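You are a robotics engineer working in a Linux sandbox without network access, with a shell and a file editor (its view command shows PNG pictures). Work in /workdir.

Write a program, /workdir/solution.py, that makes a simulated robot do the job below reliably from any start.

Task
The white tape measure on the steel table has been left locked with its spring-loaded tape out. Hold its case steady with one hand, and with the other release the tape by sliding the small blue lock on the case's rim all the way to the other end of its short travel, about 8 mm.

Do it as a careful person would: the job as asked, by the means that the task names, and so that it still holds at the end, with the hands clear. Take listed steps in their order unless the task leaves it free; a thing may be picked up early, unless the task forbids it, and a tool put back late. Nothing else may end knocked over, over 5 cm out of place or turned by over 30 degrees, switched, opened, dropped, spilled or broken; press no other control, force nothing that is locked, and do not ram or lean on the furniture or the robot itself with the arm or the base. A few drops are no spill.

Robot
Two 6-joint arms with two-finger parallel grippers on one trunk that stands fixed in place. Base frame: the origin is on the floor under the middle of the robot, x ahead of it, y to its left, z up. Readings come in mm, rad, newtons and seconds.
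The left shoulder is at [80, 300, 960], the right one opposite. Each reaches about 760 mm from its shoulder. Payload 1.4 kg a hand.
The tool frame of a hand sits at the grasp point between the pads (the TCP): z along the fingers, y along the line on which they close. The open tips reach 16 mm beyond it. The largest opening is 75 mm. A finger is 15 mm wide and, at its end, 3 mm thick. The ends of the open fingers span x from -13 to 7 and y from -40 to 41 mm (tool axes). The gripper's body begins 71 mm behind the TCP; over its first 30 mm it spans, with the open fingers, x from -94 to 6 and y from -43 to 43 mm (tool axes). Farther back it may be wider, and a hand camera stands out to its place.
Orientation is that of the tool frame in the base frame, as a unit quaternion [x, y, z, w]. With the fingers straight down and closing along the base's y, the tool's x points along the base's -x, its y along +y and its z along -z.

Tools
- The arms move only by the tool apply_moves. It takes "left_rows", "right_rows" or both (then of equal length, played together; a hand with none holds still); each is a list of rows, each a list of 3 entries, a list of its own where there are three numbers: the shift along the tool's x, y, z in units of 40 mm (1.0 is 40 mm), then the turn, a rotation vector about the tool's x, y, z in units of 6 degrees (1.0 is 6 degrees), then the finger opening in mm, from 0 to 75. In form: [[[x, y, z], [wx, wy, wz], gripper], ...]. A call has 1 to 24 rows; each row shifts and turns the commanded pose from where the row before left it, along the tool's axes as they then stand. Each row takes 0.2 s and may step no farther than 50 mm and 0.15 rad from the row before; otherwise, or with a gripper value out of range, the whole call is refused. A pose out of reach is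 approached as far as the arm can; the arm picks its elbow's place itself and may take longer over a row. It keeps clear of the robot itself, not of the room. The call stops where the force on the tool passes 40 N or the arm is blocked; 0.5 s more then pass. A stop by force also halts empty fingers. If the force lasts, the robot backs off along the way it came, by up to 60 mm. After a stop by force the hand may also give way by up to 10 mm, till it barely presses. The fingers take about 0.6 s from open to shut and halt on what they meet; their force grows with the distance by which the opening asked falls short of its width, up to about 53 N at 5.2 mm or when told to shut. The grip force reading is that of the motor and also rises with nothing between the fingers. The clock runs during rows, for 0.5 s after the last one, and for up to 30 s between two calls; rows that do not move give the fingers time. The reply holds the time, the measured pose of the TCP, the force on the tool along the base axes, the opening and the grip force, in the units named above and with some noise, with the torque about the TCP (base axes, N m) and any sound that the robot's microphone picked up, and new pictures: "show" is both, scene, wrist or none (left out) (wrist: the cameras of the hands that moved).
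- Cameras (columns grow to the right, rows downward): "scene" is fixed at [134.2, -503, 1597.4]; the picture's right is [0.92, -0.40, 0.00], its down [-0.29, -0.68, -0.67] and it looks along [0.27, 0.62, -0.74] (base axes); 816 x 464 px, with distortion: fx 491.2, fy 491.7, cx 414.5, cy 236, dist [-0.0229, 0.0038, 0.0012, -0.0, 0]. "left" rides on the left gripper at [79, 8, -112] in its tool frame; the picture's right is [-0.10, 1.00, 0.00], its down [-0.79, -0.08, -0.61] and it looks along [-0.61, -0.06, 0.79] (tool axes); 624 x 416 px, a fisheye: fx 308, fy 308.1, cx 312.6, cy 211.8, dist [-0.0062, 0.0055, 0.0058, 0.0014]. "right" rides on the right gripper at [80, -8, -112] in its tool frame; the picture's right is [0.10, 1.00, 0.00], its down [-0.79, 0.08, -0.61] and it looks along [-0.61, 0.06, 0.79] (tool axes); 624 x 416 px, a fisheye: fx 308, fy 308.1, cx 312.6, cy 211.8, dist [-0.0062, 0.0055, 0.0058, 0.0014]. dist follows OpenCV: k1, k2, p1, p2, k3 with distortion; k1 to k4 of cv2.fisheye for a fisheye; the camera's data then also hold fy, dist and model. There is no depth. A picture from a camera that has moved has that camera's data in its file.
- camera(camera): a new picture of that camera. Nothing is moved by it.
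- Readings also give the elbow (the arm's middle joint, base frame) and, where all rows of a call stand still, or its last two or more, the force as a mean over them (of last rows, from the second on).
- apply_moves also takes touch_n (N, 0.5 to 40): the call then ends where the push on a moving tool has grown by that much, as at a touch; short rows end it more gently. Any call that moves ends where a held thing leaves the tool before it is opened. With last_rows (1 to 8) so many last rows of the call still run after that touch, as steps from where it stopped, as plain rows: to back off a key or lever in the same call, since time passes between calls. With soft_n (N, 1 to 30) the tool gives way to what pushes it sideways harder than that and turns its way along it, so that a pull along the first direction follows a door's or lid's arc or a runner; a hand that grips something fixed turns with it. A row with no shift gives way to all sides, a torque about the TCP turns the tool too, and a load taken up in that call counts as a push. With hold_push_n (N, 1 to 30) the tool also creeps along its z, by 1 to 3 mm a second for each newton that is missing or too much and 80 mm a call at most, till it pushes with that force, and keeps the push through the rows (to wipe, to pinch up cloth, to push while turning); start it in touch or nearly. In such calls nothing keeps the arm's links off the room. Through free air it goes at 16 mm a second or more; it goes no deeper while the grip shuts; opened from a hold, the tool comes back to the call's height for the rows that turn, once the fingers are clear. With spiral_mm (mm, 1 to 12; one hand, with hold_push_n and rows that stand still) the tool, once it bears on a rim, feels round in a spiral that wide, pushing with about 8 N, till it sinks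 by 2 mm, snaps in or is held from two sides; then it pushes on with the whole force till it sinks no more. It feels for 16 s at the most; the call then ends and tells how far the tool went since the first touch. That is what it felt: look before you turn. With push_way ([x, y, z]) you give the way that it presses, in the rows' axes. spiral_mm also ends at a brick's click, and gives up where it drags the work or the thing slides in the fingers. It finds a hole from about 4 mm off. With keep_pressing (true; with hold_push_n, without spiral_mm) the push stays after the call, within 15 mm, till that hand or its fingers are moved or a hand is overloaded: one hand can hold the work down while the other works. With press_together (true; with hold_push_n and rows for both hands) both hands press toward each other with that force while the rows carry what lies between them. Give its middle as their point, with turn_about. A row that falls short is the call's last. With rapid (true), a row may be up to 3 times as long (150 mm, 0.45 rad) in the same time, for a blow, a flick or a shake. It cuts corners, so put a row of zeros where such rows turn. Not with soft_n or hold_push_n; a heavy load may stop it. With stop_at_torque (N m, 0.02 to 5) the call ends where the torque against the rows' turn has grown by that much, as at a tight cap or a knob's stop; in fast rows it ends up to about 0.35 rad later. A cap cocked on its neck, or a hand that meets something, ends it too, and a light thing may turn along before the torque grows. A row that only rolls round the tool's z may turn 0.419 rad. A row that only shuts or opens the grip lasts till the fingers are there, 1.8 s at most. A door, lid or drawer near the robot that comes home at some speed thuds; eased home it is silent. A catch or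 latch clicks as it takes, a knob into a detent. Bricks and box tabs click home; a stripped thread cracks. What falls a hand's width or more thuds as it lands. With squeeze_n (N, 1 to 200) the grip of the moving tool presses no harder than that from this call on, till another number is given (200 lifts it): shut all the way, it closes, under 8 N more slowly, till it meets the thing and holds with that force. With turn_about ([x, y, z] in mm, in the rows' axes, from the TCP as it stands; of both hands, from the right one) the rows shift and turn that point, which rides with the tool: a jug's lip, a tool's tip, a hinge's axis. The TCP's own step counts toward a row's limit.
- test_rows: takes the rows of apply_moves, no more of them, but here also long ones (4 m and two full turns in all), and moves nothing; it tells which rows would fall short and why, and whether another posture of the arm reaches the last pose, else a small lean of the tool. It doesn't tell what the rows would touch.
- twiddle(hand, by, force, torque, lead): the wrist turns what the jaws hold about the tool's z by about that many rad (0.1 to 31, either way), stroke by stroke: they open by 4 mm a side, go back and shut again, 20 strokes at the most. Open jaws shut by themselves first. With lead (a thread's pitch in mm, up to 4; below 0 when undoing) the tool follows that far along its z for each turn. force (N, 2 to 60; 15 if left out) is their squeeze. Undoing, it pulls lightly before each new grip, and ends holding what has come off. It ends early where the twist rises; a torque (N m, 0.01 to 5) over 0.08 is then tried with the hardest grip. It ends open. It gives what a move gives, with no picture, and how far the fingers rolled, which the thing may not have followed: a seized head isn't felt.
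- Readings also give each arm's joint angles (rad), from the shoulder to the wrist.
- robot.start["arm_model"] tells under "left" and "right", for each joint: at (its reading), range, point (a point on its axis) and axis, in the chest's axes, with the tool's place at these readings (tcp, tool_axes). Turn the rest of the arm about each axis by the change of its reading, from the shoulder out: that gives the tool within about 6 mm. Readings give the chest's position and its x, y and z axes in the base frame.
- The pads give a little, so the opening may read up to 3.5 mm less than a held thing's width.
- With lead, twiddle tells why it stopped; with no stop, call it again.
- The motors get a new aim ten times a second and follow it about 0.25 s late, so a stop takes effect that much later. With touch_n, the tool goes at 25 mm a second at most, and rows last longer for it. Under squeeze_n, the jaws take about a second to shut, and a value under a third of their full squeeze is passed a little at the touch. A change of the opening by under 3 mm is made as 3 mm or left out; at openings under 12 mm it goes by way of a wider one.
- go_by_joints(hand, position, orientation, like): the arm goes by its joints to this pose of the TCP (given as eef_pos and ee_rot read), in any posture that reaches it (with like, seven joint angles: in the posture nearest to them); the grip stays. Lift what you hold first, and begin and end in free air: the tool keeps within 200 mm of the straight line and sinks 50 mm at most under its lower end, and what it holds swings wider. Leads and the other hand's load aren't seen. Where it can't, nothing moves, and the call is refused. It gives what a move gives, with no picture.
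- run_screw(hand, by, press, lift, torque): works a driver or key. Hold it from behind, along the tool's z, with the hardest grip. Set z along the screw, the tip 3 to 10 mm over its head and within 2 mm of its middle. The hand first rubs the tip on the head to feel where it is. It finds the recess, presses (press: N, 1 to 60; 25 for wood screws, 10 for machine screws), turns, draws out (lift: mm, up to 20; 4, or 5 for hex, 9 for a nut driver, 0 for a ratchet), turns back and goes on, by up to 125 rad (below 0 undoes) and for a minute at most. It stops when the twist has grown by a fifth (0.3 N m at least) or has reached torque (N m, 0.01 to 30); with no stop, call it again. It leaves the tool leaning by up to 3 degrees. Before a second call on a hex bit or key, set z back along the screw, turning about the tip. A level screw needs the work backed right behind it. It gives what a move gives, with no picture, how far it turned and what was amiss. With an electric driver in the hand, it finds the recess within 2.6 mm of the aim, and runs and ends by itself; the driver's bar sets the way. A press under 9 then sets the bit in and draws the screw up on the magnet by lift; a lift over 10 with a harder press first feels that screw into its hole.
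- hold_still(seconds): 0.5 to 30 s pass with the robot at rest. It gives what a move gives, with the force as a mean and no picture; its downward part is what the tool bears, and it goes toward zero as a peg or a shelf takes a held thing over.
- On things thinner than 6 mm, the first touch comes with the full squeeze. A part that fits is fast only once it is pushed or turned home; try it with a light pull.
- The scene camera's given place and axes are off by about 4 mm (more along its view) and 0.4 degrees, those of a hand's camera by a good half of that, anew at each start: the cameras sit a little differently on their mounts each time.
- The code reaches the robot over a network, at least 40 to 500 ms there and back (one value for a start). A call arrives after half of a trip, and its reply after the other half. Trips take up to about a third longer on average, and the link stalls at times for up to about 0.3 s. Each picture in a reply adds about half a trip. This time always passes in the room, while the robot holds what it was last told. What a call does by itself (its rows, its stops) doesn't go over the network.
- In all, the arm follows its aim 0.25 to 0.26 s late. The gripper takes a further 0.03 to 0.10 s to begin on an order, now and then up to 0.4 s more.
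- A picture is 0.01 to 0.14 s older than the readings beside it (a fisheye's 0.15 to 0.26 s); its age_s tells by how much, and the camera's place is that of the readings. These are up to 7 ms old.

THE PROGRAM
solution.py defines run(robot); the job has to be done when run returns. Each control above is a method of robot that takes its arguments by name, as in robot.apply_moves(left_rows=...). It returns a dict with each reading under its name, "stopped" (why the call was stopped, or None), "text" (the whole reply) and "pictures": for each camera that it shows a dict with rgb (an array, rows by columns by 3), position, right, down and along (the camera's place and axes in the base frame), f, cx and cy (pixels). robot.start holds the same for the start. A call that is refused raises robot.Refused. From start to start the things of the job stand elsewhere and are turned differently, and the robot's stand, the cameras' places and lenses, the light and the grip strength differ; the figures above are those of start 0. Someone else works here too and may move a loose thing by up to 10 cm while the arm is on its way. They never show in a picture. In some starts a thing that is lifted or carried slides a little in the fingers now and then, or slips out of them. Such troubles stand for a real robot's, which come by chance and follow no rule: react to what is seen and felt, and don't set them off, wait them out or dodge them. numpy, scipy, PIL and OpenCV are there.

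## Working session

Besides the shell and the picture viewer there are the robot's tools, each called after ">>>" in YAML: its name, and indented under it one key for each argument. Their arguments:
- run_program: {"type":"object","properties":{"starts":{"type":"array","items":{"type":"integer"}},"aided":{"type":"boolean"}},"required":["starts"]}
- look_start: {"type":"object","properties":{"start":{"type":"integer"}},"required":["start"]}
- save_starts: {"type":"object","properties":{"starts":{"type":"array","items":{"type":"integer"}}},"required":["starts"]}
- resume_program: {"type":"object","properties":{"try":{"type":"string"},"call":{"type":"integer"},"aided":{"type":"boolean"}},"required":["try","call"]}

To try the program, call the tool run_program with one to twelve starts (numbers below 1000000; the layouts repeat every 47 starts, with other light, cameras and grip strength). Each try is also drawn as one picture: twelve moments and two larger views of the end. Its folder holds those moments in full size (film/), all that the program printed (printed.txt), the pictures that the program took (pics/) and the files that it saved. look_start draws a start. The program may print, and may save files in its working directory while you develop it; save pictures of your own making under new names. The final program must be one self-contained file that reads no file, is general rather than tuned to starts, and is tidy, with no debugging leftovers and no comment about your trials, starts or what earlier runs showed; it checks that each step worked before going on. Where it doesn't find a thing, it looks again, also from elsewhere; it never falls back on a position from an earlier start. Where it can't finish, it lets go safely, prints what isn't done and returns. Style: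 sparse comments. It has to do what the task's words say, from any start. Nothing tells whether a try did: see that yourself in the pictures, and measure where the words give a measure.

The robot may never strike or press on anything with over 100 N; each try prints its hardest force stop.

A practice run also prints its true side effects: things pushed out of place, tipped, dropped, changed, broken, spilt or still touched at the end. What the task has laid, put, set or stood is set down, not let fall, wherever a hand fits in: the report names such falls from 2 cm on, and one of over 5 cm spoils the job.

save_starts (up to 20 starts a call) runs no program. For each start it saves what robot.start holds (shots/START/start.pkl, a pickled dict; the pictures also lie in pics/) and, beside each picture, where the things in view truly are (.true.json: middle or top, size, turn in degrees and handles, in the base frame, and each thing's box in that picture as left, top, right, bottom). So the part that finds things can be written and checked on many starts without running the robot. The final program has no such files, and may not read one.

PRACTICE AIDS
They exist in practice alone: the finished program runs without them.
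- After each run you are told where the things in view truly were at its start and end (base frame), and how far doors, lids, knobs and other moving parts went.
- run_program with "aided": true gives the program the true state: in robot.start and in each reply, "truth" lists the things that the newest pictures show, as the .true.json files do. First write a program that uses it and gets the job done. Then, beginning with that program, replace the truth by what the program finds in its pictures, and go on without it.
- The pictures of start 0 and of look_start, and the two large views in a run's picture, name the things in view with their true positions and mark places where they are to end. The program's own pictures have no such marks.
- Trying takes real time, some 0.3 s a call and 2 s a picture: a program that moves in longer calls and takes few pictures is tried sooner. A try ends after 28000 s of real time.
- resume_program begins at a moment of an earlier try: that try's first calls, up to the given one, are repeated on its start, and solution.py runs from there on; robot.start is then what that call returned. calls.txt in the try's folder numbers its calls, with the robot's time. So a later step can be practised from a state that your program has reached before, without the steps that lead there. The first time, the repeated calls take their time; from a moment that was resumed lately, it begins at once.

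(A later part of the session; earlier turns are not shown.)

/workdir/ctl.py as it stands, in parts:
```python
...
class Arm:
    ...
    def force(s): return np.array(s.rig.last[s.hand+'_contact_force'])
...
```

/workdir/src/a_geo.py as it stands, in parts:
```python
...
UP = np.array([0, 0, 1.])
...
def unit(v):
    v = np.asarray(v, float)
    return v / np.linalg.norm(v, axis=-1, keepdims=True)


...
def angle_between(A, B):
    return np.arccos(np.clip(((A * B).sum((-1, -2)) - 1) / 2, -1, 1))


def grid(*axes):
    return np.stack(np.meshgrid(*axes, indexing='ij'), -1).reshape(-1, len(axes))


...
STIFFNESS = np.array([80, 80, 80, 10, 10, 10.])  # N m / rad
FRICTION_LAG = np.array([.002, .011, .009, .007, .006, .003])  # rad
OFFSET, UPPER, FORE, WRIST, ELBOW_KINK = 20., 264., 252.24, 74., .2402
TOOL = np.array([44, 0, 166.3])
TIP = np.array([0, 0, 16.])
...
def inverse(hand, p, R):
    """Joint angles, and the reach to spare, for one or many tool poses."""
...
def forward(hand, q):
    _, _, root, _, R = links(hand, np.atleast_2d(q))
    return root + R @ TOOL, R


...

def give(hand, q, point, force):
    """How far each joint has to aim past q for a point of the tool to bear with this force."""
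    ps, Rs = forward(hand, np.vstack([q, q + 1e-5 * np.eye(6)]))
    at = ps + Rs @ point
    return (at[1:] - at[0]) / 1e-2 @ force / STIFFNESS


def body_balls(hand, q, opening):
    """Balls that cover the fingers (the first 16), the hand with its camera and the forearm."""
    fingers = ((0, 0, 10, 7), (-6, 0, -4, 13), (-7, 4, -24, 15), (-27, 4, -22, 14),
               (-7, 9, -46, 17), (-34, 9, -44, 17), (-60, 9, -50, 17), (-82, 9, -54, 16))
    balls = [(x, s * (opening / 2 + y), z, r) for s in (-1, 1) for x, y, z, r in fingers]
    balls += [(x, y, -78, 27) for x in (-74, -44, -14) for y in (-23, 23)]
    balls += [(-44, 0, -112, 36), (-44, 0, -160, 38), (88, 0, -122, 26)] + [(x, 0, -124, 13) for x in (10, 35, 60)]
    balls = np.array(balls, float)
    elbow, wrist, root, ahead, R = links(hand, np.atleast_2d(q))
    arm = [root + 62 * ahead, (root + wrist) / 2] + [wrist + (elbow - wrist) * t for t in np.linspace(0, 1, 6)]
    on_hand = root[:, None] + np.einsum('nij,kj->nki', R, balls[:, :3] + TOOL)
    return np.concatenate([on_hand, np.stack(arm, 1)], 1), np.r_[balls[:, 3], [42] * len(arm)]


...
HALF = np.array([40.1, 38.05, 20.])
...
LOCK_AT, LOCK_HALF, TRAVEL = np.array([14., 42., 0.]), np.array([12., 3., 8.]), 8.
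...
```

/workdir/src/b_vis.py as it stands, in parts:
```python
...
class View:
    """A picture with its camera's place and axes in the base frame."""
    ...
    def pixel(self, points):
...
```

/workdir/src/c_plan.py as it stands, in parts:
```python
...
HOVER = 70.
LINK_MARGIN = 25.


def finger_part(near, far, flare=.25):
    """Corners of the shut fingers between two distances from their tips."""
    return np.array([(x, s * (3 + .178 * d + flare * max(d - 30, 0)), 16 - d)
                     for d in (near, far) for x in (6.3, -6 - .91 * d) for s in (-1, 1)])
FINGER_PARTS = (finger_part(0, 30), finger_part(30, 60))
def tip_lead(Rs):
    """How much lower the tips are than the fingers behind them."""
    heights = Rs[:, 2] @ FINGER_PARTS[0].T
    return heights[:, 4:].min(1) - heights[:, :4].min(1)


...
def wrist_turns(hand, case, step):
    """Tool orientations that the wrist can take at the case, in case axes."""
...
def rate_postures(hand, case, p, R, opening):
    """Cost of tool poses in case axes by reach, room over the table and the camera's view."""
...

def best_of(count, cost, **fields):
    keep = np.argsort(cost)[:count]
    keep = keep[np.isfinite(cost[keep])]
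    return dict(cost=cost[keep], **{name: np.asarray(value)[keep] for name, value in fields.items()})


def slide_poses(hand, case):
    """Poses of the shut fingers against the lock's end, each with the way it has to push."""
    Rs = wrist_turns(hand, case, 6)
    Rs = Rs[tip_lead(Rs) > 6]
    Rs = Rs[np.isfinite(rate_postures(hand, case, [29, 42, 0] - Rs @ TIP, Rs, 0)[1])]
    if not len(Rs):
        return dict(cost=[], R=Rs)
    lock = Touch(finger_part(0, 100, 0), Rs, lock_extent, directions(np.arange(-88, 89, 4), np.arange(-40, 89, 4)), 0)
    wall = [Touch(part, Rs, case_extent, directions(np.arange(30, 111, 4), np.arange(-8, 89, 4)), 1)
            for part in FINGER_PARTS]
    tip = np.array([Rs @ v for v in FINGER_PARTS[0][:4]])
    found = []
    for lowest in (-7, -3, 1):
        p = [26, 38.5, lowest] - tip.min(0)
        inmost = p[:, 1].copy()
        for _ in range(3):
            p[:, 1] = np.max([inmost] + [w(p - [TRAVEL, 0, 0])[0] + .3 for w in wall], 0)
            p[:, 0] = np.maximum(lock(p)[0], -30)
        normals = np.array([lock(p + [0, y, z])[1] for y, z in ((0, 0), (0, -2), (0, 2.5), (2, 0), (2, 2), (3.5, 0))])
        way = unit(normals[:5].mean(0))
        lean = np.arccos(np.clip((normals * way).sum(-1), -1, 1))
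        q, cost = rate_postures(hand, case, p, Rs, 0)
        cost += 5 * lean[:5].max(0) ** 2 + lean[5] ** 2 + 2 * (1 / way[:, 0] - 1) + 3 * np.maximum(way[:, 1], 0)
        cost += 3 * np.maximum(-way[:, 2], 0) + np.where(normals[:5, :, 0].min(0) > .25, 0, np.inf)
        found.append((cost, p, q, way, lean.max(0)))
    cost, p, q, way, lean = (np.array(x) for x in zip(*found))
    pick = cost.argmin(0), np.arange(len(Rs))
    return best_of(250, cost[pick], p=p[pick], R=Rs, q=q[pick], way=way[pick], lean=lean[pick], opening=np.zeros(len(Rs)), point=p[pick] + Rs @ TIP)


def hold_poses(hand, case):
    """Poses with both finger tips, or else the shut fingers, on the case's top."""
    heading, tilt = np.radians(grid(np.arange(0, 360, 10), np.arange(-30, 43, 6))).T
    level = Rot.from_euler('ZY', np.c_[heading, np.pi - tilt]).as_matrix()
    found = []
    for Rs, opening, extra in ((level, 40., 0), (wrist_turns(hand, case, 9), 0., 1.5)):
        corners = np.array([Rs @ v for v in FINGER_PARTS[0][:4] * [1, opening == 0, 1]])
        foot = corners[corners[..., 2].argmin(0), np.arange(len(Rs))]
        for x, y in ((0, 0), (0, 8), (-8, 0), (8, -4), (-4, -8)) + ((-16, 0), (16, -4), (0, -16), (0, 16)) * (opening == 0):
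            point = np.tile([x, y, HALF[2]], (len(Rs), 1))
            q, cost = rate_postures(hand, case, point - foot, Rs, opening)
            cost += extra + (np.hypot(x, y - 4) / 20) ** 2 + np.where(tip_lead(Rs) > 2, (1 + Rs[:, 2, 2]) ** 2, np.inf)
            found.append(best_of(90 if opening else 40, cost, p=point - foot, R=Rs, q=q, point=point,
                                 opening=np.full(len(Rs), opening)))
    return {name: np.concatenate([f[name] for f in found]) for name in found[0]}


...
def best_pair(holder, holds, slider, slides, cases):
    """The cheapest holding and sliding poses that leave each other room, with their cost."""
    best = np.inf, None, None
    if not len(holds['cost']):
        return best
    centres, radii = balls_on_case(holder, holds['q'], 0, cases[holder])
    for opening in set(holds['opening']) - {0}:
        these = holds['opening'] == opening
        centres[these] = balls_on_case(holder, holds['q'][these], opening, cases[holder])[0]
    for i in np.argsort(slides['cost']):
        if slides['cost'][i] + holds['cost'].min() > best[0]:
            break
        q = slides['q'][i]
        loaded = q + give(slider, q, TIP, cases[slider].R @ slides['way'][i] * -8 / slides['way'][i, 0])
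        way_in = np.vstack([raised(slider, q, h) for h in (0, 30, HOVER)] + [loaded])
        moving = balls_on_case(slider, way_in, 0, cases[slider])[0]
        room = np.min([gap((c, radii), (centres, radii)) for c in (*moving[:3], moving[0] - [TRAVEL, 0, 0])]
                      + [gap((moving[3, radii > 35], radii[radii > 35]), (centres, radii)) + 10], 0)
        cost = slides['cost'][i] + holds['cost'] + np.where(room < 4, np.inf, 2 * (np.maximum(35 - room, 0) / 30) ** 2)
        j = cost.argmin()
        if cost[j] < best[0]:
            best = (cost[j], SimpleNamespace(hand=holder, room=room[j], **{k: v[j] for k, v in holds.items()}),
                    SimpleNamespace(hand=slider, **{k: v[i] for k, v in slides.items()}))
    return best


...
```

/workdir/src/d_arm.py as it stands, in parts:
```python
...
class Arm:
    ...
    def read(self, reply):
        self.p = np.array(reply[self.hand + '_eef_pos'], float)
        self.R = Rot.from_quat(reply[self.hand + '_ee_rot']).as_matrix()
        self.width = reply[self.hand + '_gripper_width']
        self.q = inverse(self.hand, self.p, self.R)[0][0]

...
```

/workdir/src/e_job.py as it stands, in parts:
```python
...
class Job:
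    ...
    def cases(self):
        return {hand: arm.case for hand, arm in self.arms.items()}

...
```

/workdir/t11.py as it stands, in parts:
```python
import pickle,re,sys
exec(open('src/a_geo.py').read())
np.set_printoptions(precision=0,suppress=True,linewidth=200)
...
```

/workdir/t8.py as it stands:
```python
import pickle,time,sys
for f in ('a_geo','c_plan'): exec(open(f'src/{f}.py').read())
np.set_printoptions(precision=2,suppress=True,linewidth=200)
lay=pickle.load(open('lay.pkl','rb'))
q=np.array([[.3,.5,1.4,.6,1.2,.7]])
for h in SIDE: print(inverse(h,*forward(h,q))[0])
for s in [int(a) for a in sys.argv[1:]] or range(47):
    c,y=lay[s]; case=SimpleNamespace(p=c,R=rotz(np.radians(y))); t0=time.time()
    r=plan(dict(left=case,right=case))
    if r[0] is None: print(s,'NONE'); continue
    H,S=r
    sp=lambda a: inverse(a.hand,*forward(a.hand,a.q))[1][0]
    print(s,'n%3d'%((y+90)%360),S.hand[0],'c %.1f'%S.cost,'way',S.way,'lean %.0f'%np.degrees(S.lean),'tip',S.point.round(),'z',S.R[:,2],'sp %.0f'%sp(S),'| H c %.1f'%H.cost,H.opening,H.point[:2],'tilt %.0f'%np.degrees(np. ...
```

```bash
cd /workdir && cat runs/013_start2/printed.txt | cut -c1-260;  cat runs/013_start5/printed.txt | cut -c1-260; cat runs/013_start0/printed.txt | cut -c1-260
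```

```text
0 11s r choose ok 147 53 case [554.3  20.4 877.4] -62.2 tilt [3.1 0.3] tip [ -9.4 -11.3  98. ] F [ -1. -11.  -2.] [556.0, 23.0] -63.0 lock 8.0
1 14s r choose ok 144 58 case [555.8  18.5 878.2] -62.4 tilt [3.1 0.4] tip [-8.8 -0.  93.3] F [-1. -6. -3.] [556.0, 23.0] -63.0 lock 8.0
    hold right {'room': 25.79, 'cost': 1.68, 'p': [-0.86, -9.91, 34.22], 'q': [0.4, 0.9, 1.0, 0.69, 1.16, 1.1], 'point': [0.0, 0.0, 20.0], 'opening': 0.0} z [-0.34  0.55 -0.76] x [-0.86 -0.5   0.02]
    slide left {'cost': 1.82, 'p': [27.24, 44.68, 15.83], 'q': [0.33, 0.99, 0.91, 0.53, 1.12, 0.68], 'way': [0.56, -0.04, 0.83], 'lean': 0.16, 'opening': 0.0, 'point': [38.8, 46.26, 4.88]} z [ 0.72  0.1  -0.68] x [-0.15 -0.94 -0.3 ]
      
2 16s r hold ok 150 58 case [557.6  18.4 878.9] -62.4 tilt [3.3 0.2] tip [-8.  -2.4 50.9] F [0. 0. 2.] [556.0, 23.0] -63.0 lock 8.0
3 17s r hold ok 106 42 case [558.8  18.1 879.6] -62.4 tilt [3.2 0.4] tip [-8.  -3.5 32.6] F [-1. -5. -1.] [556.0, 23.0] -63.0 lock 8.0
4 19s r hold ok 107 43 case [558.8  18.8 879.8] -62.2 tilt [3.4 0.1] tip [-6.5  0.1 29.2] F [-1. -7. -1.] [556.0, 23.0] -63.0 lock 8.0
5 21s r hold ok 93 31 case [558.5  18.  879.3] -62.5 tilt [3.3 0.5] tip [-6.4 -2.3 21. ] F [-1. -3.  3.] [556.0, 23.0] -63.0 lock 8.0
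       press=3 lag=[-0.2  1.8  3.2  0.6  1.2 -0.4]
6 24s r hold ok 96 30 case [557.3  17.9 877.1] -62.5 tilt [3.5 0.8] tip [-6.4 -2.4 20.9] F [ 2.  3. 11.] [556.0, 23.0] -63.0 lock 8.0
       press=10 lag=[-0.1  6.7  5.7  9.3  7.4 -2.1]
  stopped: stopped in row 4 (right hand): the arm was blocked (hand on something outside); the commanded pose is now the measured one
  > stopped in row 4 (right hand): the arm was blocked (hand on something outside); the commanded pose is now the measured one
the right arm was held up: stopped in row 4 (right hand): the arm was blocked (hand on something outside); the commanded pose is now the measured one
7 30s l let_go ok 108 24 case [552.1  20.  875.8] -63.1 tilt [ 1.5 -1.2] tip [-318.6   -1.4  124.8] F [ 1.  2. -0.] [556.0, 23.0] -63.0 lock 8.0
8 33s r let_go ok 150 58 case [557.   19.5 880.3] -62.0 tilt [3.  0.2] tip [-3.8 -4.3 54.1] F [-1. -8. -3.] [556.0, 23.0] -63.0 lock 8.0
mount left [([-0.7, 3.5, 0.9], 0.75), ([-0.8, 3.5, 0.9], 0.94), ([-0.8, 3.6, 0.9], 0.96)]
mount right [([2.5, -1.3, 0.2], 0.93), ([2.5, -1.3, 0.2], 0.74), ([2.4, -1.3, 0.2], 0.94), ([2.5, -1.3, 0.2], 0.94)]
0 11s l choose ok 132 44 case [628.7 244.6 896.2] -148.5 tilt [-3.9 -0.2] tip [-9.6 -2.  85.8] F [ 9. -3. -3.] [621.0, 244.0] -149.0 lock 8.0
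1 15s l choose ok 135 47 case [628.7 243.5 898.2] -148.5 tilt [-4.1 -0.1] tip [-8.6 -2.4 88.4] F [-6.  3.  0.] [621.0, 244.0] -149.0 lock 8.0
    hold left {'room': 28.03, 'cost': 1.03, 'p': [-2.95, -13.93, 36.11], 'q': [-0.03, 0.78, 1.04, 0.73, 1.03, -0.73], 'point': [-4.0, -8.0, 20.0], 'opening': 40.0} z [-0.12  0.66 -0.74] x [ 0.13 -0.73 -0.67]
    slide right {'cost': 1.77, 'p': [42.13, 42.79, 7.15], 'q': [0.73, 1.23, 0.77, 0.06, 1.85, 1.66], 'way': [1.0, -0.04, 0.0], 'lean': 0.04, 'opening': 0.0, 'point': [27.95, 44.76, 0.01]} z [-0.89  0.12 -0.45] x [-0.11 -0.99 -0.05]
      
2 17s l hold ok 157 48 case [625.9 242.  895.7] -148.7 tilt [-3.8 -0.3] tip [-9.3 -1.7 52.9] F [ 5. -3. -1.] [621.0, 244.0] -149.0 lock 8.0
3 19s l hold ok 150 41 case [625.1 242.1 895.4] -148.8 tilt [-4.  -0.4] tip [-7.7 -2.9 38.5] F [-1.  1.  2.] [621.0, 244.0] -149.0 lock 8.0
4 21s l hold ok 139 35 case [624.3 242.4 895.3] -148.6 tilt [-3.8 -0.4] tip [-7.3 -3.  31.5] F [-0.  0.  1.] [621.0, 244.0] -149.0 lock 8.0
5 23s l hold ok 113 12 case [623.9 243.1 894.3] -148.6 tilt [-3.9 -0.5] tip [-4.2 -4.8 24.9] F [ 2. -1.  3.] [621.0, 244.0] -149.0 lock 8.0
       press=3 lag=[0.1 1.8 1.3 1.7 1.6 0.4]
6 26s l hold ok 128 32 case [623.8 245.1 891.5] -148.3 tilt [-3.6 -0.7] tip [-4.1 -5.  24.8] F [-4.  2. 11.] [621.0, 244.0] -149.0 lock 8.0
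       press=10 lag=[0.1 6.5 3.6 8.8 5.1 0.2]
7 29s l hold ok 121 22 case [621.7 246.1 887.4] -148.3 tilt [-2.7 -0.9] tip [-4.1 -5.  24.8] F [-2.  1. 18.] [621.0, 244.0] -149.0 lock 8.0
       press=18 lag=[-0.1 11.6  7.2 15.2 10.   0.4]
  stopped: stopped in row 3 (left hand): the arm was blocked (hand on something outside); the commanded pose is now the measured one
  > stopped in row 3 (left hand): the arm was blocked (hand on something outside); the commanded pose is now the measured one
the left arm was held up: stopped in row 3 (left hand): the arm was blocked (hand on something outside); the commanded pose is now the measured one
8 34s r let_go FAIL 99 4 case [635.2 234.8 901.2] -148.6 tilt [ 0.1 -0.2] tip [474.6 353.6 124.4] F [-5.  2.  3.] [621.0, 244.0] -149.0 lock 8.0
9 38s l let_go ok 161 45 case [627.2 243.8 897.4] -148.7 tilt [-3.9 -0.3] tip [ -2.8 -10.5  62.1] F [-3.  1. -0.] [621.0, 244.0] -149.0 lock 8.0
mount left [([-0.4, 1.0, 6.0], 0.9), ([-0.5, 1.0, 6.2], 0.96), ([-0.5, 1.0, 6.4], 1.0), ([-0.5, 1.0, 6.4], 0.99)]
mount right [([-0.6, 0.9, 1.7], 0.97), ([-0.2, 1.1, 1.4], 0.75), ([-0.4, 1.0, 1.4], 0.79)]
0 17s l choose ok 143 57 case [497.1 162.4 893.8] 117.8 tilt [-5.   0.3] tip [ 4.5 -8.3 81.3] F [ 4.  9. -1.] [493.0, 166.0] 120.0 lock 8.0
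1 23s l choose ok 137 57 case [498.9 161.2 891.9] 117.6 tilt [-5.1  1. ] tip [-10.4 -10.2  92.5] F [ 5. 10. -3.] [493.0, 166.0] 120.0 lock 8.0
    hold left {'room': 24.99, 'cost': 0.71, 'p': [-1.85, -9.8, 36.86], 'q': [0.03, 0.79, 1.09, 1.27, 1.05, 1.37], 'point': [-4.0, -8.0, 20.0], 'opening': 40.0} z [-0.38  0.32 -0.87] x [-0.66  0.56  0.5 ]
    slide right {'cost': 0.95, 'p': [30.07, 52.79, 14.96], 'q': [1.0, 0.71, 1.48, 0.08, 1.71, -1.14], 'way': [0.96, 0.11, 0.25], 'lean': 0.05, 'opening': 0.0, 'point': [33.61, 41.06, 4.68]} z [ 0.22 -0.73 -0.64] x [-0.97 -0.08 -0.24]
      
2 26s l hold ok 122 44 case [495.  161.8 890.4] 117.6 tilt [-5.   1.5] tip [-12.7 -10.   53.1] F [ 3.  4. -1.] [493.0, 166.0] 120.0 lock 8.0
3 29s l hold ok 112 40 case [494.2 163.6 889.8] 117.9 tilt [-5.2  1.8] tip [-11.8  -6.8  35.3] F [ 0. -1.  2.] [493.0, 166.0] 120.0 lock 8.0
4 32s l hold ok 113 42 case [492.9 164.8 889.4] 118.1 tilt [-5.2  1.8] tip [-10.8  -6.1  26.3] F [1. 1. 1.] [493.0, 166.0] 120.0 lock 8.0
5 35s l hold ok 111 42 case [493.  165.1 888.7] 117.9 tilt [-5.1  1.8] tip [-8.6 -6.8 22.2] F [-2. -4.  3.] [493.0, 166.0] 120.0 lock 8.0
       press=3 lag=[-0.2  0.4  2.6 -1.6  2.3  0.2]
6 38s l hold ok 108 42 case [492.9 165.8 885.8] 117.9 tilt [-5.1  1.2] tip [-8.6 -6.8 22.2] F [-0.  3.  8.] [493.0, 166.0] 120.0 lock 8.0
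       press=10 lag=[-0.2  4.6  2.9 -2.3 10.5 -0.3]
7 42s l hold ok 109 41 case [493.9 166.8 883.2] 118.0 tilt [-5.1  1. ] tip [-8.6 -6.8 22.2] F [-2. -1. 17.] [493.0, 166.0] 120.0 lock 8.0
       press=18 lag=[ 0.1  8.5  5.1 -4.6 20.8 -0.6]
8 47s l hold ok 110 42 case [493.9 168.  880.3] 118.1 tilt [-4.9  0.6] tip [-8.5 -6.8 22.1] F [-0. -0. 24.] [493.0, 166.0] 120.0 lock 8.0
       press=26.0 lag=[-0.1 12.9  7.  -7.1 30.2 -0.5]
9 56s r bring ok 67 37 case [493.8 188.1 896.7] 116.5 tilt [-6.4 -0.2] tip [10.4 43.8 72.3] F [-3.  4.  0.] [493.0, 166.0] 120.0 lock 8.0
    slide right {'cost': 1.13, 'p': [30.62, 52.91, 14.66], 'q': [1.08, 0.81, 1.39, 0.0, 1.92, -1.12], 'way': [0.97, 0.08, 0.25], 'lean': 0.07, 'opening': 0.0, 'point': [33.59, 40.78, 4.66]} z [ 0.19 -0.76 -0.62] x [-0.97 -0.05 -0.23]
       room=20.6
10 60s r bring ok 88 52 case [489.2 175.  901.9] 120.3 tilt [-2.1 -1.8] tip [46.2 22.5 65.4] F [-1.  0.  0.] [493.0, 166.0] 120.0 lock 8.0
11 63s r slide ok 82 50 case [490.9 173.7 902.9] 120.2 tilt [-2.  -1.9] tip [42.  44.7 34.8] F [ 3. -5. -0.] [493.0, 166.0] 120.0 lock 8.0
12 66s r slide ok 103 49 case [490.6 173.1 901.7] 119.9 tilt [-1.8 -1.6] tip [39.6 43.8 19.2] F [-3.  5.  1.] [493.0, 166.0] 120.0 lock 8.0
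13 69s r slide ok 122 49 case [488.3 174.2 901.3] 120.2 tilt [-1.9 -1.7] tip [37.7 44.5  6.2] F [-3.  4.  1.] [493.0, 166.0] 120.0 lock 8.0
14 71s r slide ok 124 50 case [490.1 172.8 901.3] 119.8 tilt [-1.9 -1.8] tip [39.9 42.1  6.9] F [-1.  3.  1.] [493.0, 166.0] 120.0 lock 8.0
15 74s r slide ok 127 47 case [489.9 172.9 900.9] 120.1 tilt [-2.  -1.7] tip [34.7 40.7  5. ] F [-1.  4.  0.] [493.0, 166.0] 120.0 lock 8.0
16 76s r slide ok 127 48 case [490.6 172.  901.3] 119.8 tilt [-2.  -1.7] tip [34.5 40.7  4.9] F [1. 0. 1.] [493.0, 166.0] 120.0 lock 8.0
       force=1 gone=-1.0 off=[ 0.9 -0.1  0.3]
17 79s r slide ok 130 47 case [490.9 171.4 901.1] 119.8 tilt [-1.9 -1.5] tip [34.6 40.5  4.9] F [ 4. -1.  1.] [493.0, 166.0] 120.0 lock 7.9
       force=2 gone=-1.1 off=[ 1.  -0.3  0.3]
18 82s r slide ok 121 50 case [491.  171.  900.8] 119.8 tilt [-1.9 -1.6] tip [34.5 40.5  4.9] F [ 3. -1.  2.] [493.0, 166.0] 120.0 lock 7.9
       force=3 gone=-1.0 off=[ 1.  -0.3  0.2]
19 84s r slide ok 131 47 case [491.4 170.4 900.9] 119.8 tilt [-1.9 -1.4] tip [34.4 40.5  4.9] F [ 4. -0.  2.] [493.0, 166.0] 120.0 lock 7.8
       force=4 gone=-0.9 off=[ 0.8 -0.3  0.2]
20 87s r slide ok 133 49 case [491.7 169.8 900.4] 119.6 tilt [-1.9 -1.5] tip [32.8 40.4  4.8] F [6. 1. 1.] [493.0, 166.0] 120.0 lock 6.2
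       force=5 gone=0.7 off=[-0.7 -0.4  0.2]
21 90s r slide ok 150 51 case [492.  169.6 900.1] 119.8 tilt [-2.  -1.4] tip [26.5 40.   4.5] F [4. 2. 2.] [493.0, 166.0] 120.0 lock -0.0
       force=6 gone=6.7 off=[-6.6 -0.7 -0. ]
22 92s r slide ok 141 48 case [492.6 168.5 900.1] 119.8 tilt [-2.  -1.3] tip [26.6 39.8  4.4] F [ 9. -0.  2.] [493.0, 166.0] 120.0 lock -0.0
       force=7 gone=6.8 off=[-6.6 -0.8 -0.3]
23 97s r slide ok 148 51 case [490.4 172.3 901.3] 120.1 tilt [-2.1 -1.7] tip [26.7 39.5  4.1] F [ 1.  0. -0.] [493.0, 166.0] 120.0 lock -0.0
24 100s r slide ok 140 47 case [487.8 175.  902. ] 120.5 tilt [-2.1 -1.7] tip [25.8 45.5 -0.4] F [-1. -1. -2.] [493.0, 166.0] 120.0 lock 0.0
25 103s r slide ok 118 50 case [489.  175.2 902.8] 120.7 tilt [-2.  -1.7] tip [31.8 41.6 35.2] F [-1. -1. -1.] [493.0, 166.0] 120.0 lock 0.0
26 108s r let_go ok 94 53 case [491.1 175.4 903.4] 120.3 tilt [-2.3 -1.8] tip [32.4 40.4 84.7] F [-1.  2. -2.] [493.0, 166.0] 120.0 lock 0.0
27 119s l let_go ok 126 47 case [497.3 163.6 892.2] 118.1 tilt [-5.1  1.2] tip [-9.3 -8.8 67.7] F [-1. -4.  0.] [493.0, 166.0] 120.0 lock 0.0
mount left [([-0.4, 1.9, -1.5], 0.76), ([-0.4, 1.9, -1.6], 0.88), ([-0.5, 1.8, -1.4], 0.9), ([-0.4, 1.9, -1.4], 0.94)]
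mount right [([1.9, 1.2, 2.1], 0.93), ([2.0, 1.2, 2.2], 0.88)]
```

```bash
cd /workdir && cat > t12.py <<'EOF'
for f in ('a_geo','c_plan'): exec(open(f'src/{f}.py').read())
np.set_printoptions(precision=3,suppress=True,linewidth=200)
def show(name,hand,q,forces,pt=TIP):
    q=np.array(q)
    for f in forces:
        d=give(hand,q,pt,-f*UP)
        p0,R0=forward(hand,q); p1,R1=forward(hand,q+d)
        print(name,f,'dq',d,'dp',(p1-p0)[0].round(),'|dp| %.0f'%np.linalg.norm(p1-p0),'ang %.2f'%angle_between(R0,R1)[0],'spare %.0f'%inverse(hand,p1,R1)[1][0])
show('25','right',[0.65, 0.88, 1.1, 0.4, 1.42, 1.5],(3,6,9,12))
show('2','right',[0.4, 0.9, 1.0, 0.69, 1.16, 1.1],(10,12,14,16,18))
show('5','left',[-0.03, 0.78, 1.04, 0.73, 1.03, -0.73],(18,20,22,24,26))
show('0','left',[0.03, 0.79, 1.09, 1.27, 1.05, 1.37],(18,26))
EOF
python3 t12.py; cat runs/014_start2/printed.txt | cut -c1-220 | head -40; grep -n "press\|hold " runs/009_start15/printed.txt | cut -c1-250 | head -20
```

```text
25 3 dq [ 0.     0.023  0.016  0.051  0.015 -0.009] dp [ -9. -10. -29.] |dp| 32 ang 0.09 spare 49
25 6 dq [ 0.     0.047  0.031  0.101  0.031 -0.018] dp [-20. -21. -56.] |dp| 63 ang 0.18 spare 50
25 9 dq [ 0.     0.07   0.047  0.152  0.046 -0.028] dp [-32. -34. -82.] |dp| 94 ang 0.27 spare 52
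25 12 dq [ 0.     0.093  0.063  0.202  0.061 -0.037] dp [ -45.  -47. -106.] |dp| 125 ang 0.36 spare 54
2 10 dq [ 0.     0.07   0.044  0.101  0.093 -0.027] dp [-26. -26. -68.] |dp| 77 ang 0.23 spare 41
2 12 dq [ 0.     0.084  0.053  0.121  0.111 -0.033] dp [-32. -32. -80.] |dp| 92 ang 0.27 spare 42
2 14 dq [ 0.     0.098  0.062  0.142  0.13  -0.038] dp [-39. -38. -92.] |dp| 107 ang 0.32 spare 43
2 16 dq [ 0.     0.112  0.07   0.162  0.148 -0.044] dp [ -46.  -44. -104.] |dp| 122 ang 0.36 spare 44
2 18 dq [ 0.     0.126  0.079  0.182  0.167 -0.049] dp [ -54.  -50. -115.] |dp| 136 ang 0.41 spare 45
5 18 dq [0.    0.123 0.081 0.197 0.103 0.004] dp [ -74.   14. -104.] |dp| 128 ang 0.42 spare 49
5 20 dq [0.    0.137 0.09  0.219 0.114 0.005] dp [ -84.   16. -113.] |dp| 142 ang 0.46 spare 50
5 22 dq [0.    0.151 0.1   0.241 0.125 0.005] dp [ -94.   17. -122.] |dp| 155 ang 0.51 spare 51
5 24 dq [0.    0.164 0.109 0.263 0.137 0.006] dp [-104.   19. -130.] |dp| 168 ang 0.56 spare 52
5 26 dq [0.    0.178 0.118 0.285 0.148 0.006] dp [-114.   20. -138.] |dp| 180 ang 0.60 spare 53
0 18 dq [ 0.     0.096  0.054 -0.019  0.231 -0.007] dp [-17.  32. -77.] |dp| 85 ang 0.26 spare 52
0 26 dq [ 0.     0.139  0.078 -0.027  0.333 -0.01 ] dp [ -28.   48. -108.] |dp| 121 ang 0.38 spare 55
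0 10s r choose ok 151 56 case [554.5  20.2 877.5] -62.2 tilt [3.  0.4] tip [-9.3 -9.5 99.4] F [-0. -6. -2.] [556.0, 23.0] -63.0 lock 8.0
1 13s r choose ok 136 56 case [556.1  18.6 878.2] -62.4 tilt [3.  0.3] tip [-9.2 -1.3 92.3] F [-1. -6. -3.] [556.0, 23.0] -63.0 lock 8.0
    hold right {'room': 25.82, 'cost': 1.68, 'p': [-0.81, -9.9, 34.23], 'q': [0.4, 0.9, 1.0, 0.69, 1.16, 1.1], 'point': [0.0, 0.0, 20.0], 'opening': 0.0} z [-0.34  0.55 -0.76] x [-0.86 -0.5   0.02]
      
2 15s r xrun ok 143 59 case [558.1  18.1 878.8] -62.5 tilt [3.3 0.4] tip [-8.8 -3.9 48.7] F [-0. -2.  1.] [556.0, 23.0] -63.0 lock 8.0
3 17s r xrun ok 122 58 case [559.   18.2 879.5] -62.3 tilt [3.2 0.2] tip [-7.5 -1.1 34.2] F [-0. -4. -1.] [556.0, 23.0] -63.0 lock 8.0
4 18s r xrun ok 109 43 case [559.   18.4 879.8] -62.5 tilt [3.3 0.4] tip [-6.2  0.6 28.8] F [-1. -6. -1.] [556.0, 23.0] -63.0 lock 8.0
5 20s r xrun ok 96 32 case [558.2  19.2 878.6] -62.3 tilt [3.5 0.4] tip [-5.4 -2.4 21.2] F [-2. -9.  1.] [556.0, 23.0] -63.0 lock 8.0
6 24s r xrun ok 95 31 case [556.1  18.2 875.7] -62.2 tilt [3.7 1.1] tip [-5.3 -2.4 21. ] F [-0. -4. 11.] [556.0, 23.0] -63.0 lock 8.0
7 26s r xrun ok 94 29 case [554.4  18.9 875.9] -62.1 tilt [3.8 1. ] tip [-5.4 -2.5 21. ] F [ 3.  1. 13.] [556.0, 23.0] -63.0 lock 8.0
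       h=2 moved=[-1.7  0.7  0.2]
8 27s r xrun ok 91 30 case [553.9  19.2 875.9] -62.1 tilt [3.9 1. ] tip [-5.3 -2.5 21. ] F [ 3. -0. 12.] [556.0, 23.0] -63.0 lock 8.0
       h=3 moved=[-2.2  1.   0.2]
9 29s r xrun ok 95 31 case [553.8  19.6 875.8] -62.0 tilt [3.8 0.8] tip [-5.4 -2.5 21.1] F [ 5. -1. 13.] [556.0, 23.0] -63.0 lock 8.0
       h=4 moved=[-2.3  1.5  0. ]
10 30s r xrun ok 96 27 case [549.8  24.8 876.3] -61.6 tilt [3.8 1.1] tip [-5.3 -2.5 21.1] F [ 4.  4. 13.] [552.0, 28.0] -63.0 lock 8.0
       h=5 moved=[-6.3  6.6  0.6]
11 32s r xrun ok 104 30 case [541.1  35.  876. ] -59.9 tilt [3.8 1.2] tip [-5.4 -2.4 21.1] F [ 2. -4. 11.] [543.0, 39.0] -61.0 lock 8.0
       h=6 moved=[-15.   16.9   0.3]
12 39s r xrun ok 151 59 case [545.7  34.4 879.8] -60.4 tilt [3.  0.1] tip [-5.4 -2.6 51.7] F [ 0.  1. -2.] [543.0, 39.0] -61.0 lock 8.0
[505.4 122.4 889. ]
[505.2 122.4 888.7]
[504.4 120.9 886. ]
       h=2 moved=[-2.7  2.1 -0.6] F=[ 1.2 -0.8  8.3]
       h=3 moved=[-5.5  3.3 -1.3] F=[ 1.8 -2.3  9.2]
       h=4 moved=[-15.7   9.1  -4.2] F=[ 3.  -0.5  8.7]
       h=5 moved=[-25.8  14.5  -6.2] F=[ 2.6 -1.2  8.1]
mount left [([-0.7, 3.5, 0.9], 0.75), ([-0.8, 3.6, 1.0], 1.0)]
mount right [([2.5, -1.3, 0.2], 0.93), ([2.5, -1.3, 0.2], 0.75), ([2.5, -1.3, 0.3], 0.97), ([2.5, -1.3, 0.3], 0.97)]
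10:  look right press4 n 85 [0.62 0.5  0.   0.  ] case [494.03 -82.47 889.86] [2.99 3.83] yaw 56.2 tip [ 5.18  6.36 23.03] F [0.95 0.35 5.48] [491.0, -78.0] 59.0 lock 8.0
12:  look right press8 n 85 [0.6  0.51 0.   0.  ] case [493.68 -82.49 888.64] [2.33 3.98] yaw 56.3 tip [ 5.04  6.3  22.93] F [ 1.09 -1.15  9.23] [491.0, -78.0] 59.0 lock 8.0
14:  look right press12 n 87 [0.6  0.53 0.   0.  ] case [492.98 -82.37 887.33] [2.38 4.11] yaw 56.3 tip [ 5.04  6.3  22.94] F [-1.31  1.98 12.17] [491.0, -78.0] 59.0 lock 8.0
16:  look right press16 n 79 [0.53 0.49 0.   0.  ] case [492.19 -82.75 886.71] [2.13 4.18] yaw 56.4 tip [ 4.98  6.26 22.95] F [-1.66  4.02 14.51] [491.0, -78.0] 59.0 lock 8.0
18:  look right press20 n 83 [0.62 0.48 0.   0.  ] case [491.3  -83.25 885.14] [1.92 4.38] yaw 56.3 tip [ 4.92  6.25 22.91] F [-1.08  1.4  20.44] [491.0, -78.0] 59.0 lock 8.0
20:  look right press24 n 82 [0.58 0.49 0.   0.  ] case [490.15 -83.76 883.16] [1.7  4.82] yaw 56.2 tip [ 4.91  6.24 22.88] F [-2.67  1.99 23.06] [491.0, -78.0] 59.0 lock 8.0
```

```bash
cd /workdir && cp -r src src_v1 && python3 - <<'EOF'
import re
s=open('src/a_geo.py').read()
old=s[s.index('def give('):s.index('def body_balls')]
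new='''def give(hand, q, point, force):
    """How far each joint has to aim past q for a point of the tool to bear with this force."""
    def work(q):
        p, R = forward(hand, q)
        return ((p + (R * point[..., None, :]).sum(-1)) * force).sum(1)

    return np.stack([work(q + d) - work(q) for d in 1e-5 * np.eye(6)], 1) / 1e-2 / STIFFNESS


def bearable(hand, q, point, force):
    """How many times this force the arm can bring to bear without counting as blocked."""
    return MOST_GIVE / np.linalg.norm(forward(hand, q + give(hand, q, point, force))[0] - forward(hand, q)[0], axis=1)


'''
s=s.replace(old,new).replace("OFFSET, UPPER,","MOST_GIVE = 106.  # mm between the commanded and the measured pose\nOFFSET, UPPER,",1)
open('src/a_geo.py','w').write(s)

s=open('src/c_plan.py').read()
s=s.replace('''LINK_MARGIN = 25.
''','''LINK_MARGIN = 25.
PRESS = 26.
BRACE = .4  # the holding hand's push against the sliding one, for each newton it presses
ALONG = np.array([1, .25, 0])  # pushing a little inward keeps the finger on the lock and twists the case less
LOCK_END = LOCK_AT + [LOCK_HALF[0], 0, 0]
''')
s=s.replace('''def best_of(''','''def weakness(strength):
    return (np.maximum(13 - strength, 0) / 4) ** 2


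def slide_force(way):
    """The force for each newton along the lock's travel, where the contact's normal is way."""
    return -(way / way[..., :1] + ALONG - [1, 0, 0])


def hold_strength(hand, case, q, foot, point, opening):
    """The push on the lock that friction under the case and the fingers withstands."""
    press = np.minimum(PRESS, bearable(hand, q, foot, case.R @ (BRACE * unit(ALONG) - UP)))
    grip = .3 * (press + 2.5)
    twist = abs(np.cross(LOCK_END - point, ALONG)[:, 2]) / (30 + .2 * press * opening / grip)
    a, b = 1 + twist ** 2, BRACE * press
    return (b + np.sqrt(np.maximum(b * b - a * (b * b - grip ** 2), 0))) / a


def best_of(''')
s=s.replace('''        found.append((cost, p, q, way, lean.max(0)))
    cost, p, q, way, lean = (np.array(x) for x in zip(*found))
    pick = cost.argmin(0), np.arange(len(Rs))
    return best_of(250, cost[pick], p=p[pick], R=Rs, q=q[pick], way=way[pick], lean=lean[pick], opening=np.zeros(len(Rs)), point=p[pick] + Rs @ TIP)
''','''        strength = bearable(hand, q, TIP, slide_force(way) @ case.R.T)
        found.append((cost + weakness(strength), p, q, way, strength, lean.max(0)))
    cost, p, q, way, strength, lean = (np.array(x) for x in zip(*found))
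    pick = cost.argmin(0), np.arange(len(Rs))
    return best_of(250, cost[pick], p=p[pick], R=Rs, q=q[pick], way=way[pick], strength=strength[pick], lean=lean[pick], opening=np.zeros(len(Rs)), point=p[pick] + Rs @ TIP)
''')
old=s[s.index("        corners = np.array([Rs @ v"):s.index("    return {name: np.concatenate([f[name]")]
new='''        corners = FINGER_PARTS[0][:4] * [1, opening == 0, 1]
        foot = corners[(Rs[:, 2] @ corners.T).argmin(1)]
        for x, y in spots:
            point = np.tile([x, y, HALF[2]], (len(Rs), 1))
            p = point - (Rs * foot[:, None]).sum(-1)
            q, cost = rate_postures(hand, case, p, Rs, opening)
            strength = hold_strength(hand, case, q, foot, point, opening)
            cost += weakness(strength) + (np.hypot(x, y) / 45) ** 2 + (opening == 0) / 2
            cost += np.where(tip_lead(Rs) > 2, (1 + Rs[:, 2, 2]) ** 2, np.inf)
            found.append(best_of(90 if opening else 40, cost, p=p, R=Rs, q=q, foot=foot, strength=strength, point=point,
                                 opening=np.full(len(Rs), opening)))
'''
s=s.replace(old,new)
s=s.replace("    for Rs, opening, extra in ((level, 40., 0), (wrist_turns(hand, case, 9), 0., 1.5)):\n","    for Rs, opening, spots in ((level, 40., ((0, 0), (0, 6), (-8, 0), (-8, 6), (8, -4), (-4, -8))),\n                               (wrist_turns(hand, case, 9), 0., grid((-22, -10, 4), (-16, -2, 8, 18)))):\n")
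s=s.replace("give(slider, q, TIP, cases[slider].R @ slides['way'][i] * -8 / slides['way'][i, 0])","give(slider, q, TIP, cases[slider].R @ slide_force(slides['way'][i]) * 8)")
open('src/c_plan.py','w').write(s)
s=open('t8.py').read()
s=s.replace("'sp %.0f'%sp(S),","'sp %.0f'%sp(S),'F %.1f'%S.strength,").replace("'room %.0f'","'F %.1f N %.0f'%(H.strength,bearable(H.hand,H.q,H.foot,-UP)[0]),'room %.0f'")
open('t8.py','w').write(s)
EOF
nproc; for i in 0 1 2 3; do python3 t8.py $(seq $i 4 46) > /tmp/p$i.txt & done; wait; cat /tmp/p[0-3].txt | grep -v '^\[' | sort -n
```

```text
2
0 n210 r c 1.5 way [0.96 0.27 0.07] lean 0 tip [34. 42.  4.] z [ 0.24 -0.79 -0.56] sp 124 F 12.7 | H c 1.1 0.0 [-22.  18.] tilt 39 sp 47 F 11.8 N 24 room 23 16.9s
1 n356 r c 0.1 way [1. 0. 0.] lean 0 tip [31. 45. -1.] z [-0.64  0.3  -0.7 ] sp 37 F 17.2 | H c 2.7 0.0 [-22.  18.] tilt 45 sp 33 F 7.8 N 10 room 46 4.8s
2 n 27 r c 5.7 way [0.7  0.66 0.26] lean 4 tip [21. 64. -4.] z [-0.38  0.62 -0.68] sp 3 F 8.2 | H c 1.0 0.0 [-22.  18.] tilt 34 sp 35 F 12.1 N 15 room 33 5.9s
3 n308 r c 0.0 way [1. 0. 0.] lean 0 tip [29. 45.  0.] z [-0.52 -0.17 -0.84] sp 88 F 17.3 | H c 0.5 40.0 [-8.  6.] tilt 30 sp 44 F 10.7 N 19 room 42 15.0s
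4 n269 r c 0.8 way [0.96 0.07 0.28] lean 0 tip [33. 42.  0.] z [-0.44 -0.13 -0.89] sp 41 F 16.7 | H c 2.3 0.0 [-22.  18.] tilt 54 sp 32 F 8.7 N 15 room 33 11.1s
5 n301 r c 1.6 way [ 1.   -0.04  0.  ] lean 2 tip [28. 45.  0.] z [-0.84  0.12 -0.53] sp 7 F 20.4 | H c 2.6 0.0 [-10.  18.] tilt 48 sp 24 F 8.1 N 14 room 32 5.2s
6 n 96 l c 3.0 way [0.94 0.34 0.07] lean 0 tip [34. 42.  4.] z [ 0.34 -0.84 -0.42] sp 17 F 11.7 | H c 1.4 0.0 [-22.  18.] tilt 35 sp 35 F 10.4 N 12 room 36 5.7s
7 n 23 l c 6.3 way [ 0.48 -0.14  0.87] lean 0 tip [47. 48.  1.] z [ 0.76  0.31 -0.57] sp 26 F 5.4 | H c 8.1 0.0 [-10.   8.] tilt 71 sp 29 F 3.2 N 7 room 9 4.2s
8 n302 r c 0.0 way [1. 0. 0.] lean 0 tip [29. 45.  0.] z [-0.52 -0.17 -0.84] sp 117 F 17.3 | H c 1.5 40.0 [0. 6.] tilt 30 sp 11 F 9.7 N 17 room 37 13.9s
9 n345 r c 0.5 way [1. 0. 0.] lean 0 tip [31. 45.  0.] z [-0.65  0.41 -0.63] sp 40 F 14.9 | H c 2.4 0.0 [-22.  18.] tilt 48 sp 33 F 8.3 N 12 room 44 4.2s
10 n285 r c 0.5 way [0.99 0.14 0.  ] lean 0 tip [29. 45.  0.] z [-0.45 -0.31 -0.84] sp 31 F 16.5 | H c 3.2 0.0 [-22.  18.] tilt 61 sp 29 F 7.8 N 13 room 40 9.6s
11 n227 l c 0.0 way [ 1.   -0.04  0.  ] lean 2 tip [29. 45. -0.] z [-0.61 -0.07 -0.79] sp 138 F 15.8 | H c 1.4 0.0 [-22.  18.] tilt 35 sp 24 F 11.0 N 18 room 33 11.3s
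12 n221 l c 0.2 way [1.   0.03 0.  ] lean 2 tip [29. 45.  3.] z [-0.54 -0.04 -0.84] sp 203 F 13.5 | H c 1.6 0.0 [-22.  18.] tilt 46 sp 33 F 10.2 N 16 room 35 11.9s
13 n155 l c 0.0 way [1. 0. 0.] lean 0 tip [32. 42. -5.] z [-0.3  -0.24 -0.92] sp 63 F 19.6 | H c 1.4 0.0 [-22.  18.] tilt 39 sp 33 F 10.5 N 13 room 38 16.7s
14 n351 r c 0.0 way [ 1.   -0.04  0.  ] lean 2 tip [30. 45. -1.] z [-0.65  0.11 -0.76] sp 87 F 22.4 | H c 0.7 40.0 [-8.  6.] tilt 36 sp 31 F 10.9 N 15 room 27 7.8s
15 n149 l c 0.0 way [1. 0. 0.] lean 8 tip [32. 42. -4.] z [-0.36 -0.27 -0.89] sp 51 F 18.8 | H c 0.0 40.0 [-8.  0.] tilt 30 sp 55 F 13.1 N 21 room 34 15.3s
16 n209 l c 0.5 way [1.   0.   0.07] lean 0 tip [30. 46.  0.] z [-0.23 -0.4  -0.89] sp 85 F 14.1 | H c 3.2 0.0 [-22.  18.] tilt 59 sp 30 F 7.9 N 12 room 29 10.9s
17 n295 r c 0.0 way [ 1.   -0.04  0.  ] lean 2 tip [29. 45. -4.] z [-0.42 -0.2  -0.89] sp 93 F 16.2 | H c 2.4 0.0 [-22.  18.] tilt 54 sp 21 F 8.8 N 14 room 43 10.9s
18 n217 r c 2.1 way [0.94 0.34 0.  ] lean 4 tip [34. 42.  4.] z [ 0.29 -0.78 -0.55] sp 54 F 10.5 | H c 1.7 0.0 [-10.  18.] tilt 43 sp 35 F 9.4 N 20 room 19 8.7s
19 n304 r c 0.0 way [1. 0. 0.] lean 0 tip [29. 45.  3.] z [-0.44  0.04 -0.9 ] sp 103 F 15.3 | H c 2.4 0.0 [-22.  18.] tilt 54 sp 18 F 9.0 N 14 room 40 8.0s
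20 n189 l c 0.0 way [1. 0. 0.] lean 0 tip [32. 42. -0.] z [-0.38 -0.09 -0.92] sp 47 F 19.5 | H c 4.2 0.0 [-22.  18.] tilt 55 sp 16 F 6.5 N 10 room 41 8.5s
21 n309 r c 0.0 way [1. 0. 0.] lean 0 tip [29. 45.  0.] z [-0.52 -0.17 -0.84] sp 95 F 17.3 | H c 0.3 40.0 [0. 6.] tilt 30 sp 35 F 11.6 N 20 room 34 12.9s
22 n291 r c 0.3 way [1.   0.03 0.  ] lean 2 tip [28. 45. -0.] z [-0.7  -0.09 -0.71] sp 168 F 15.1 | H c 0.4 40.0 [0. 6.] tilt 30 sp 41 F 10.6 N 20 room 33 14.3s
23 n130 l c 0.1 way [1.   0.   0.07] lean 6 tip [33. 41.  3.] z [ 0.   -0.59 -0.81] sp 42 F 14.9 | H c 2.9 0.0 [-22.  18.] tilt 47 sp 24 F 7.9 N 10 room 32 5.3s
24 n285 r c 0.8 way [0.99 0.14 0.  ] lean 4 tip [28. 45. -0.] z [-0.68 -0.19 -0.71] sp 38 F 15.6 | H c 1.9 40.0 [-8.  6.] tilt 30 sp 16 F 8.7 N 17 room 27 9.9s
25 n128 l c 0.0 way [1. 0. 0.] lean 0 tip [32. 41.  4.] z [-0.16 -0.58 -0.8 ] sp 69 F 17.6 | H c 1.8 0.0 [-22.  18.] tilt 35 sp 29 F 9.5 N 11 room 28 7.9s
26 n156 l c 0.1 way [1.   0.03 0.  ] lean 6 tip [32. 41.  4.] z [-0.17 -0.6  -0.78] sp 82 F 15.6 | H c 2.3 0.0 [-22.  18.] tilt 52 sp 24 F 9.0 N 13 room 31 9.8s
27 n 41 l c 0.8 way [0.88 0.   0.47] lean 0 tip [35. 44.  4.] z [ 0.45  0.02 -0.89] sp 22 F 11.4 | H c 7.4 0.0 [-22.  18.] tilt 72 sp 10 F 4.5 N 7 room 24 4.1s
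28 n 36 l c 2.2 way [0.75 0.07 0.66] lean 10 tip [35. 45.  3.] z [ 0.51 -0.1  -0.85] sp 10 F 10.1 | H c 2.6 0.0 [-10.  18.] tilt 39 sp 35 F 7.5 N 13 room 14 6.6s
29 n352 r c 0.3 way [1. 0. 0.] lean 24 tip [31. 45. -1.] z [-0.61  0.35 -0.71] sp 42 F 15.6 | H c 0.2 40.0 [-8.  6.] tilt 30 sp 29 F 12.3 N 18 room 30 5.9s
30 n327 r c 1.3 way [ 0.99 -0.17  0.  ] lean 10 tip [30. 45. -0.] z [-0.77  0.31 -0.55] sp 13 F 18.9 | H c 0.9 40.0 [0. 6.] tilt 30 sp 22 F 10.0 N 18 room 36 5.3s
31 n263 l c 0.4 way [1. 0. 0.] lean 20 tip [31. 45. -0.] z [-0.67  0.36 -0.64] sp 155 F 18.1 | H c 1.9 0.0 [-22.  18.] tilt 40 sp 36 F 9.1 N 16 room 28 9.7s
32 n222 r c 0.5 way [1.   0.07 0.07] lean 0 tip [33. 41.  4.] z [ 0.08 -0.69 -0.72] sp 80 F 13.7 | H c 0.5 40.0 [-8.  6.] tilt 30 sp 59 F 10.6 N 23 room 17 7.7s
33 n219 l c 0.6 way [1. 0. 0.] lean 4 tip [28. 45.  1.] z [-0.75  0.16 -0.64] sp 101 F 15.8 | H c 3.7 0.0 [-22.  18.] tilt 59 sp 17 F 7.5 N 12 room 37 10.4s
34 n114 l c 1.0 way [0.99 0.07 0.14] lean 0 tip [33. 40.  4.] z [ 0.1  -0.81 -0.57] sp 25 F 13.7 | H c 2.3 0.0 [-22.  18.] tilt 39 sp 18 F 9.1 N 11 room 33 6.1s
35 n 39 l c 7.8 way [ 0.5  -0.07  0.87] lean 14 tip [39. 47.  4.] z [ 0.76  0.11 -0.63] sp 2 F 4.4 | H c 3.1 0.0 [-22.  18.] tilt 47 sp 24 F 7.6 N 12 room 6 4.1s
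36 n121 l c 0.6 way [1.   0.   0.07] lean 0 tip [33. 41.  4.] z [ 0.02 -0.77 -0.64] sp 24 F 14.7 | H c 2.9 0.0 [-22.  18.] tilt 44 sp 28 F 7.8 N 10 room 32 2.0s
37 n154 l c 0.0 way [1. 0. 0.] lean 8 tip [32. 42. -4.] z [-0.36 -0.26 -0.89] sp 46 F 18.7 | H c 0.2 40.0 [-8.  6.] tilt 30 sp 35 F 12.8 N 18 room 32 13.0s
38 n179 l c 0.8 way [1. 0. 0.] lean 0 tip [33. 41. -1.] z [-0.1  -0.72 -0.68] sp 247 F 15.6 | H c 0.3 40.0 [-8.  6.] tilt 30 sp 47 F 12.0 N 18 room 30 19.7s
39 n126 l c 0.0 way [1. 0. 0.] lean 0 tip [32. 42.  3.] z [-0.09 -0.37 -0.92] sp 42 F 16.4 | H c 2.6 0.0 [-22.  18.] tilt 47 sp 25 F 8.3 N 11 room 44 5.6s
40 n 41 l c 0.9 way [ 0.81 -0.03  0.59] lean 16 tip [34. 45.  3.] z [ 0.42 -0.15 -0.89] sp 22 F 11.9 | H c 2.9 0.0 [-10.  18.] tilt 39 sp 25 F 7.4 N 13 room 13 3.7s
41 n337 r c 0.8 way [ 0.99 -0.13  0.  ] lean 7 tip [30. 45. -0.] z [-0.77  0.33 -0.55] sp 28 F 17.4 | H c 2.9 0.0 [-22.  18.] tilt 48 sp 22 F 7.8 N 12 room 37 2.8s
42 n226 r c 0.4 way [1.   0.03 0.  ] lean 6 tip [33. 41.  4.] z [-0.03 -0.77 -0.64] sp 85 F 13.4 | H c 1.7 0.0 [-10.  18.] tilt 43 sp 33 F 9.5 N 20 room 22 6.3s
43 n109 l c 1.1 way [0.98 0.   0.21] lean 6 tip [33. 40.  5.] z [ 0.1  -0.86 -0.5 ] sp 27 F 13.2 | H c 1.0 0.0 [-22.  18.] tilt 31 sp 33 F 12.3 N 14 room 41 7.1s
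44 n 33 r c 2.0 way [0.92 0.32 0.25] lean 16 tip [32. 50.  4.] z [ 0.02  0.53 -0.85] sp 29 F 10.5 | H c 1.1 0.0 [-22.  18.] tilt 41 sp 34 F 12.4 N 16 room 19 2.4s
45 n 77 l c 3.6 way [0.74 0.21 0.64] lean 0 tip [32. 44.  5.] z [ 0.5  -0.44 -0.75] sp 11 F 8.2 | H c 2.6 0.0 [-22.  18.] tilt 47 sp 38 F 7.9 N 11 room 28 2.6s
46 n187 l c 1.7 way [0.99 0.15 0.03] lean 7 tip [28. 45.  1.] z [-0.71 -0.35 -0.61] sp 23 F 20.3 | H c 2.4 0.0 [-22.  18.] tilt 52 sp 35 F 8.6 N 13 room 42 4.6s
```

```bash
cd /workdir && cat > sheet.py <<'EOF'
import pickle,sys
from PIL import Image, ImageDraw
for f in ('a_geo','b_vis'): exec(open(f'src/{f}.py').read())
def view_of(e):
    v=View(e['lens']); v.eye,v.axes=e['eye'],e['axes']; return v
if __name__=='__main__':
    L=pickle.load(open(f'runs/{sys.argv[1]}/log.pkl','rb')); ids=[int(a) for a in sys.argv[2:]]
    W=4 if len(ids)>4 else 2; S=1500//W if W==4 else 600
    im=Image.new('RGB',(W*S,S*((len(ids)+W-1)//W)))
    for k,i in enumerate(ids):
        e=L[i]; v=view_of(e); p,R=e['fit']
        c=v.pixel(p+R@[5,25,5]); h=min(200,308*65/np.linalg.norm(v.eye-p))
        t=Image.fromarray(e['lens']['rgb']).transform((S,S),Image.EXTENT,(c[0]-h,c[1]-h,c[0]+h,c[1]+h),Image.BICUBIC)
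        ImageDraw.Draw(t).text((4,4),f"{i} {e['hand']} {e['tag']}",fill=(255,0,0))
        im.paste(t,(k%W*S,k//W*S))
    im.save('view/sheet.png')
EOF
python3 sheet.py 013_start0 0 8 10 15 22 25 26 27
```

```text
(no output)
```

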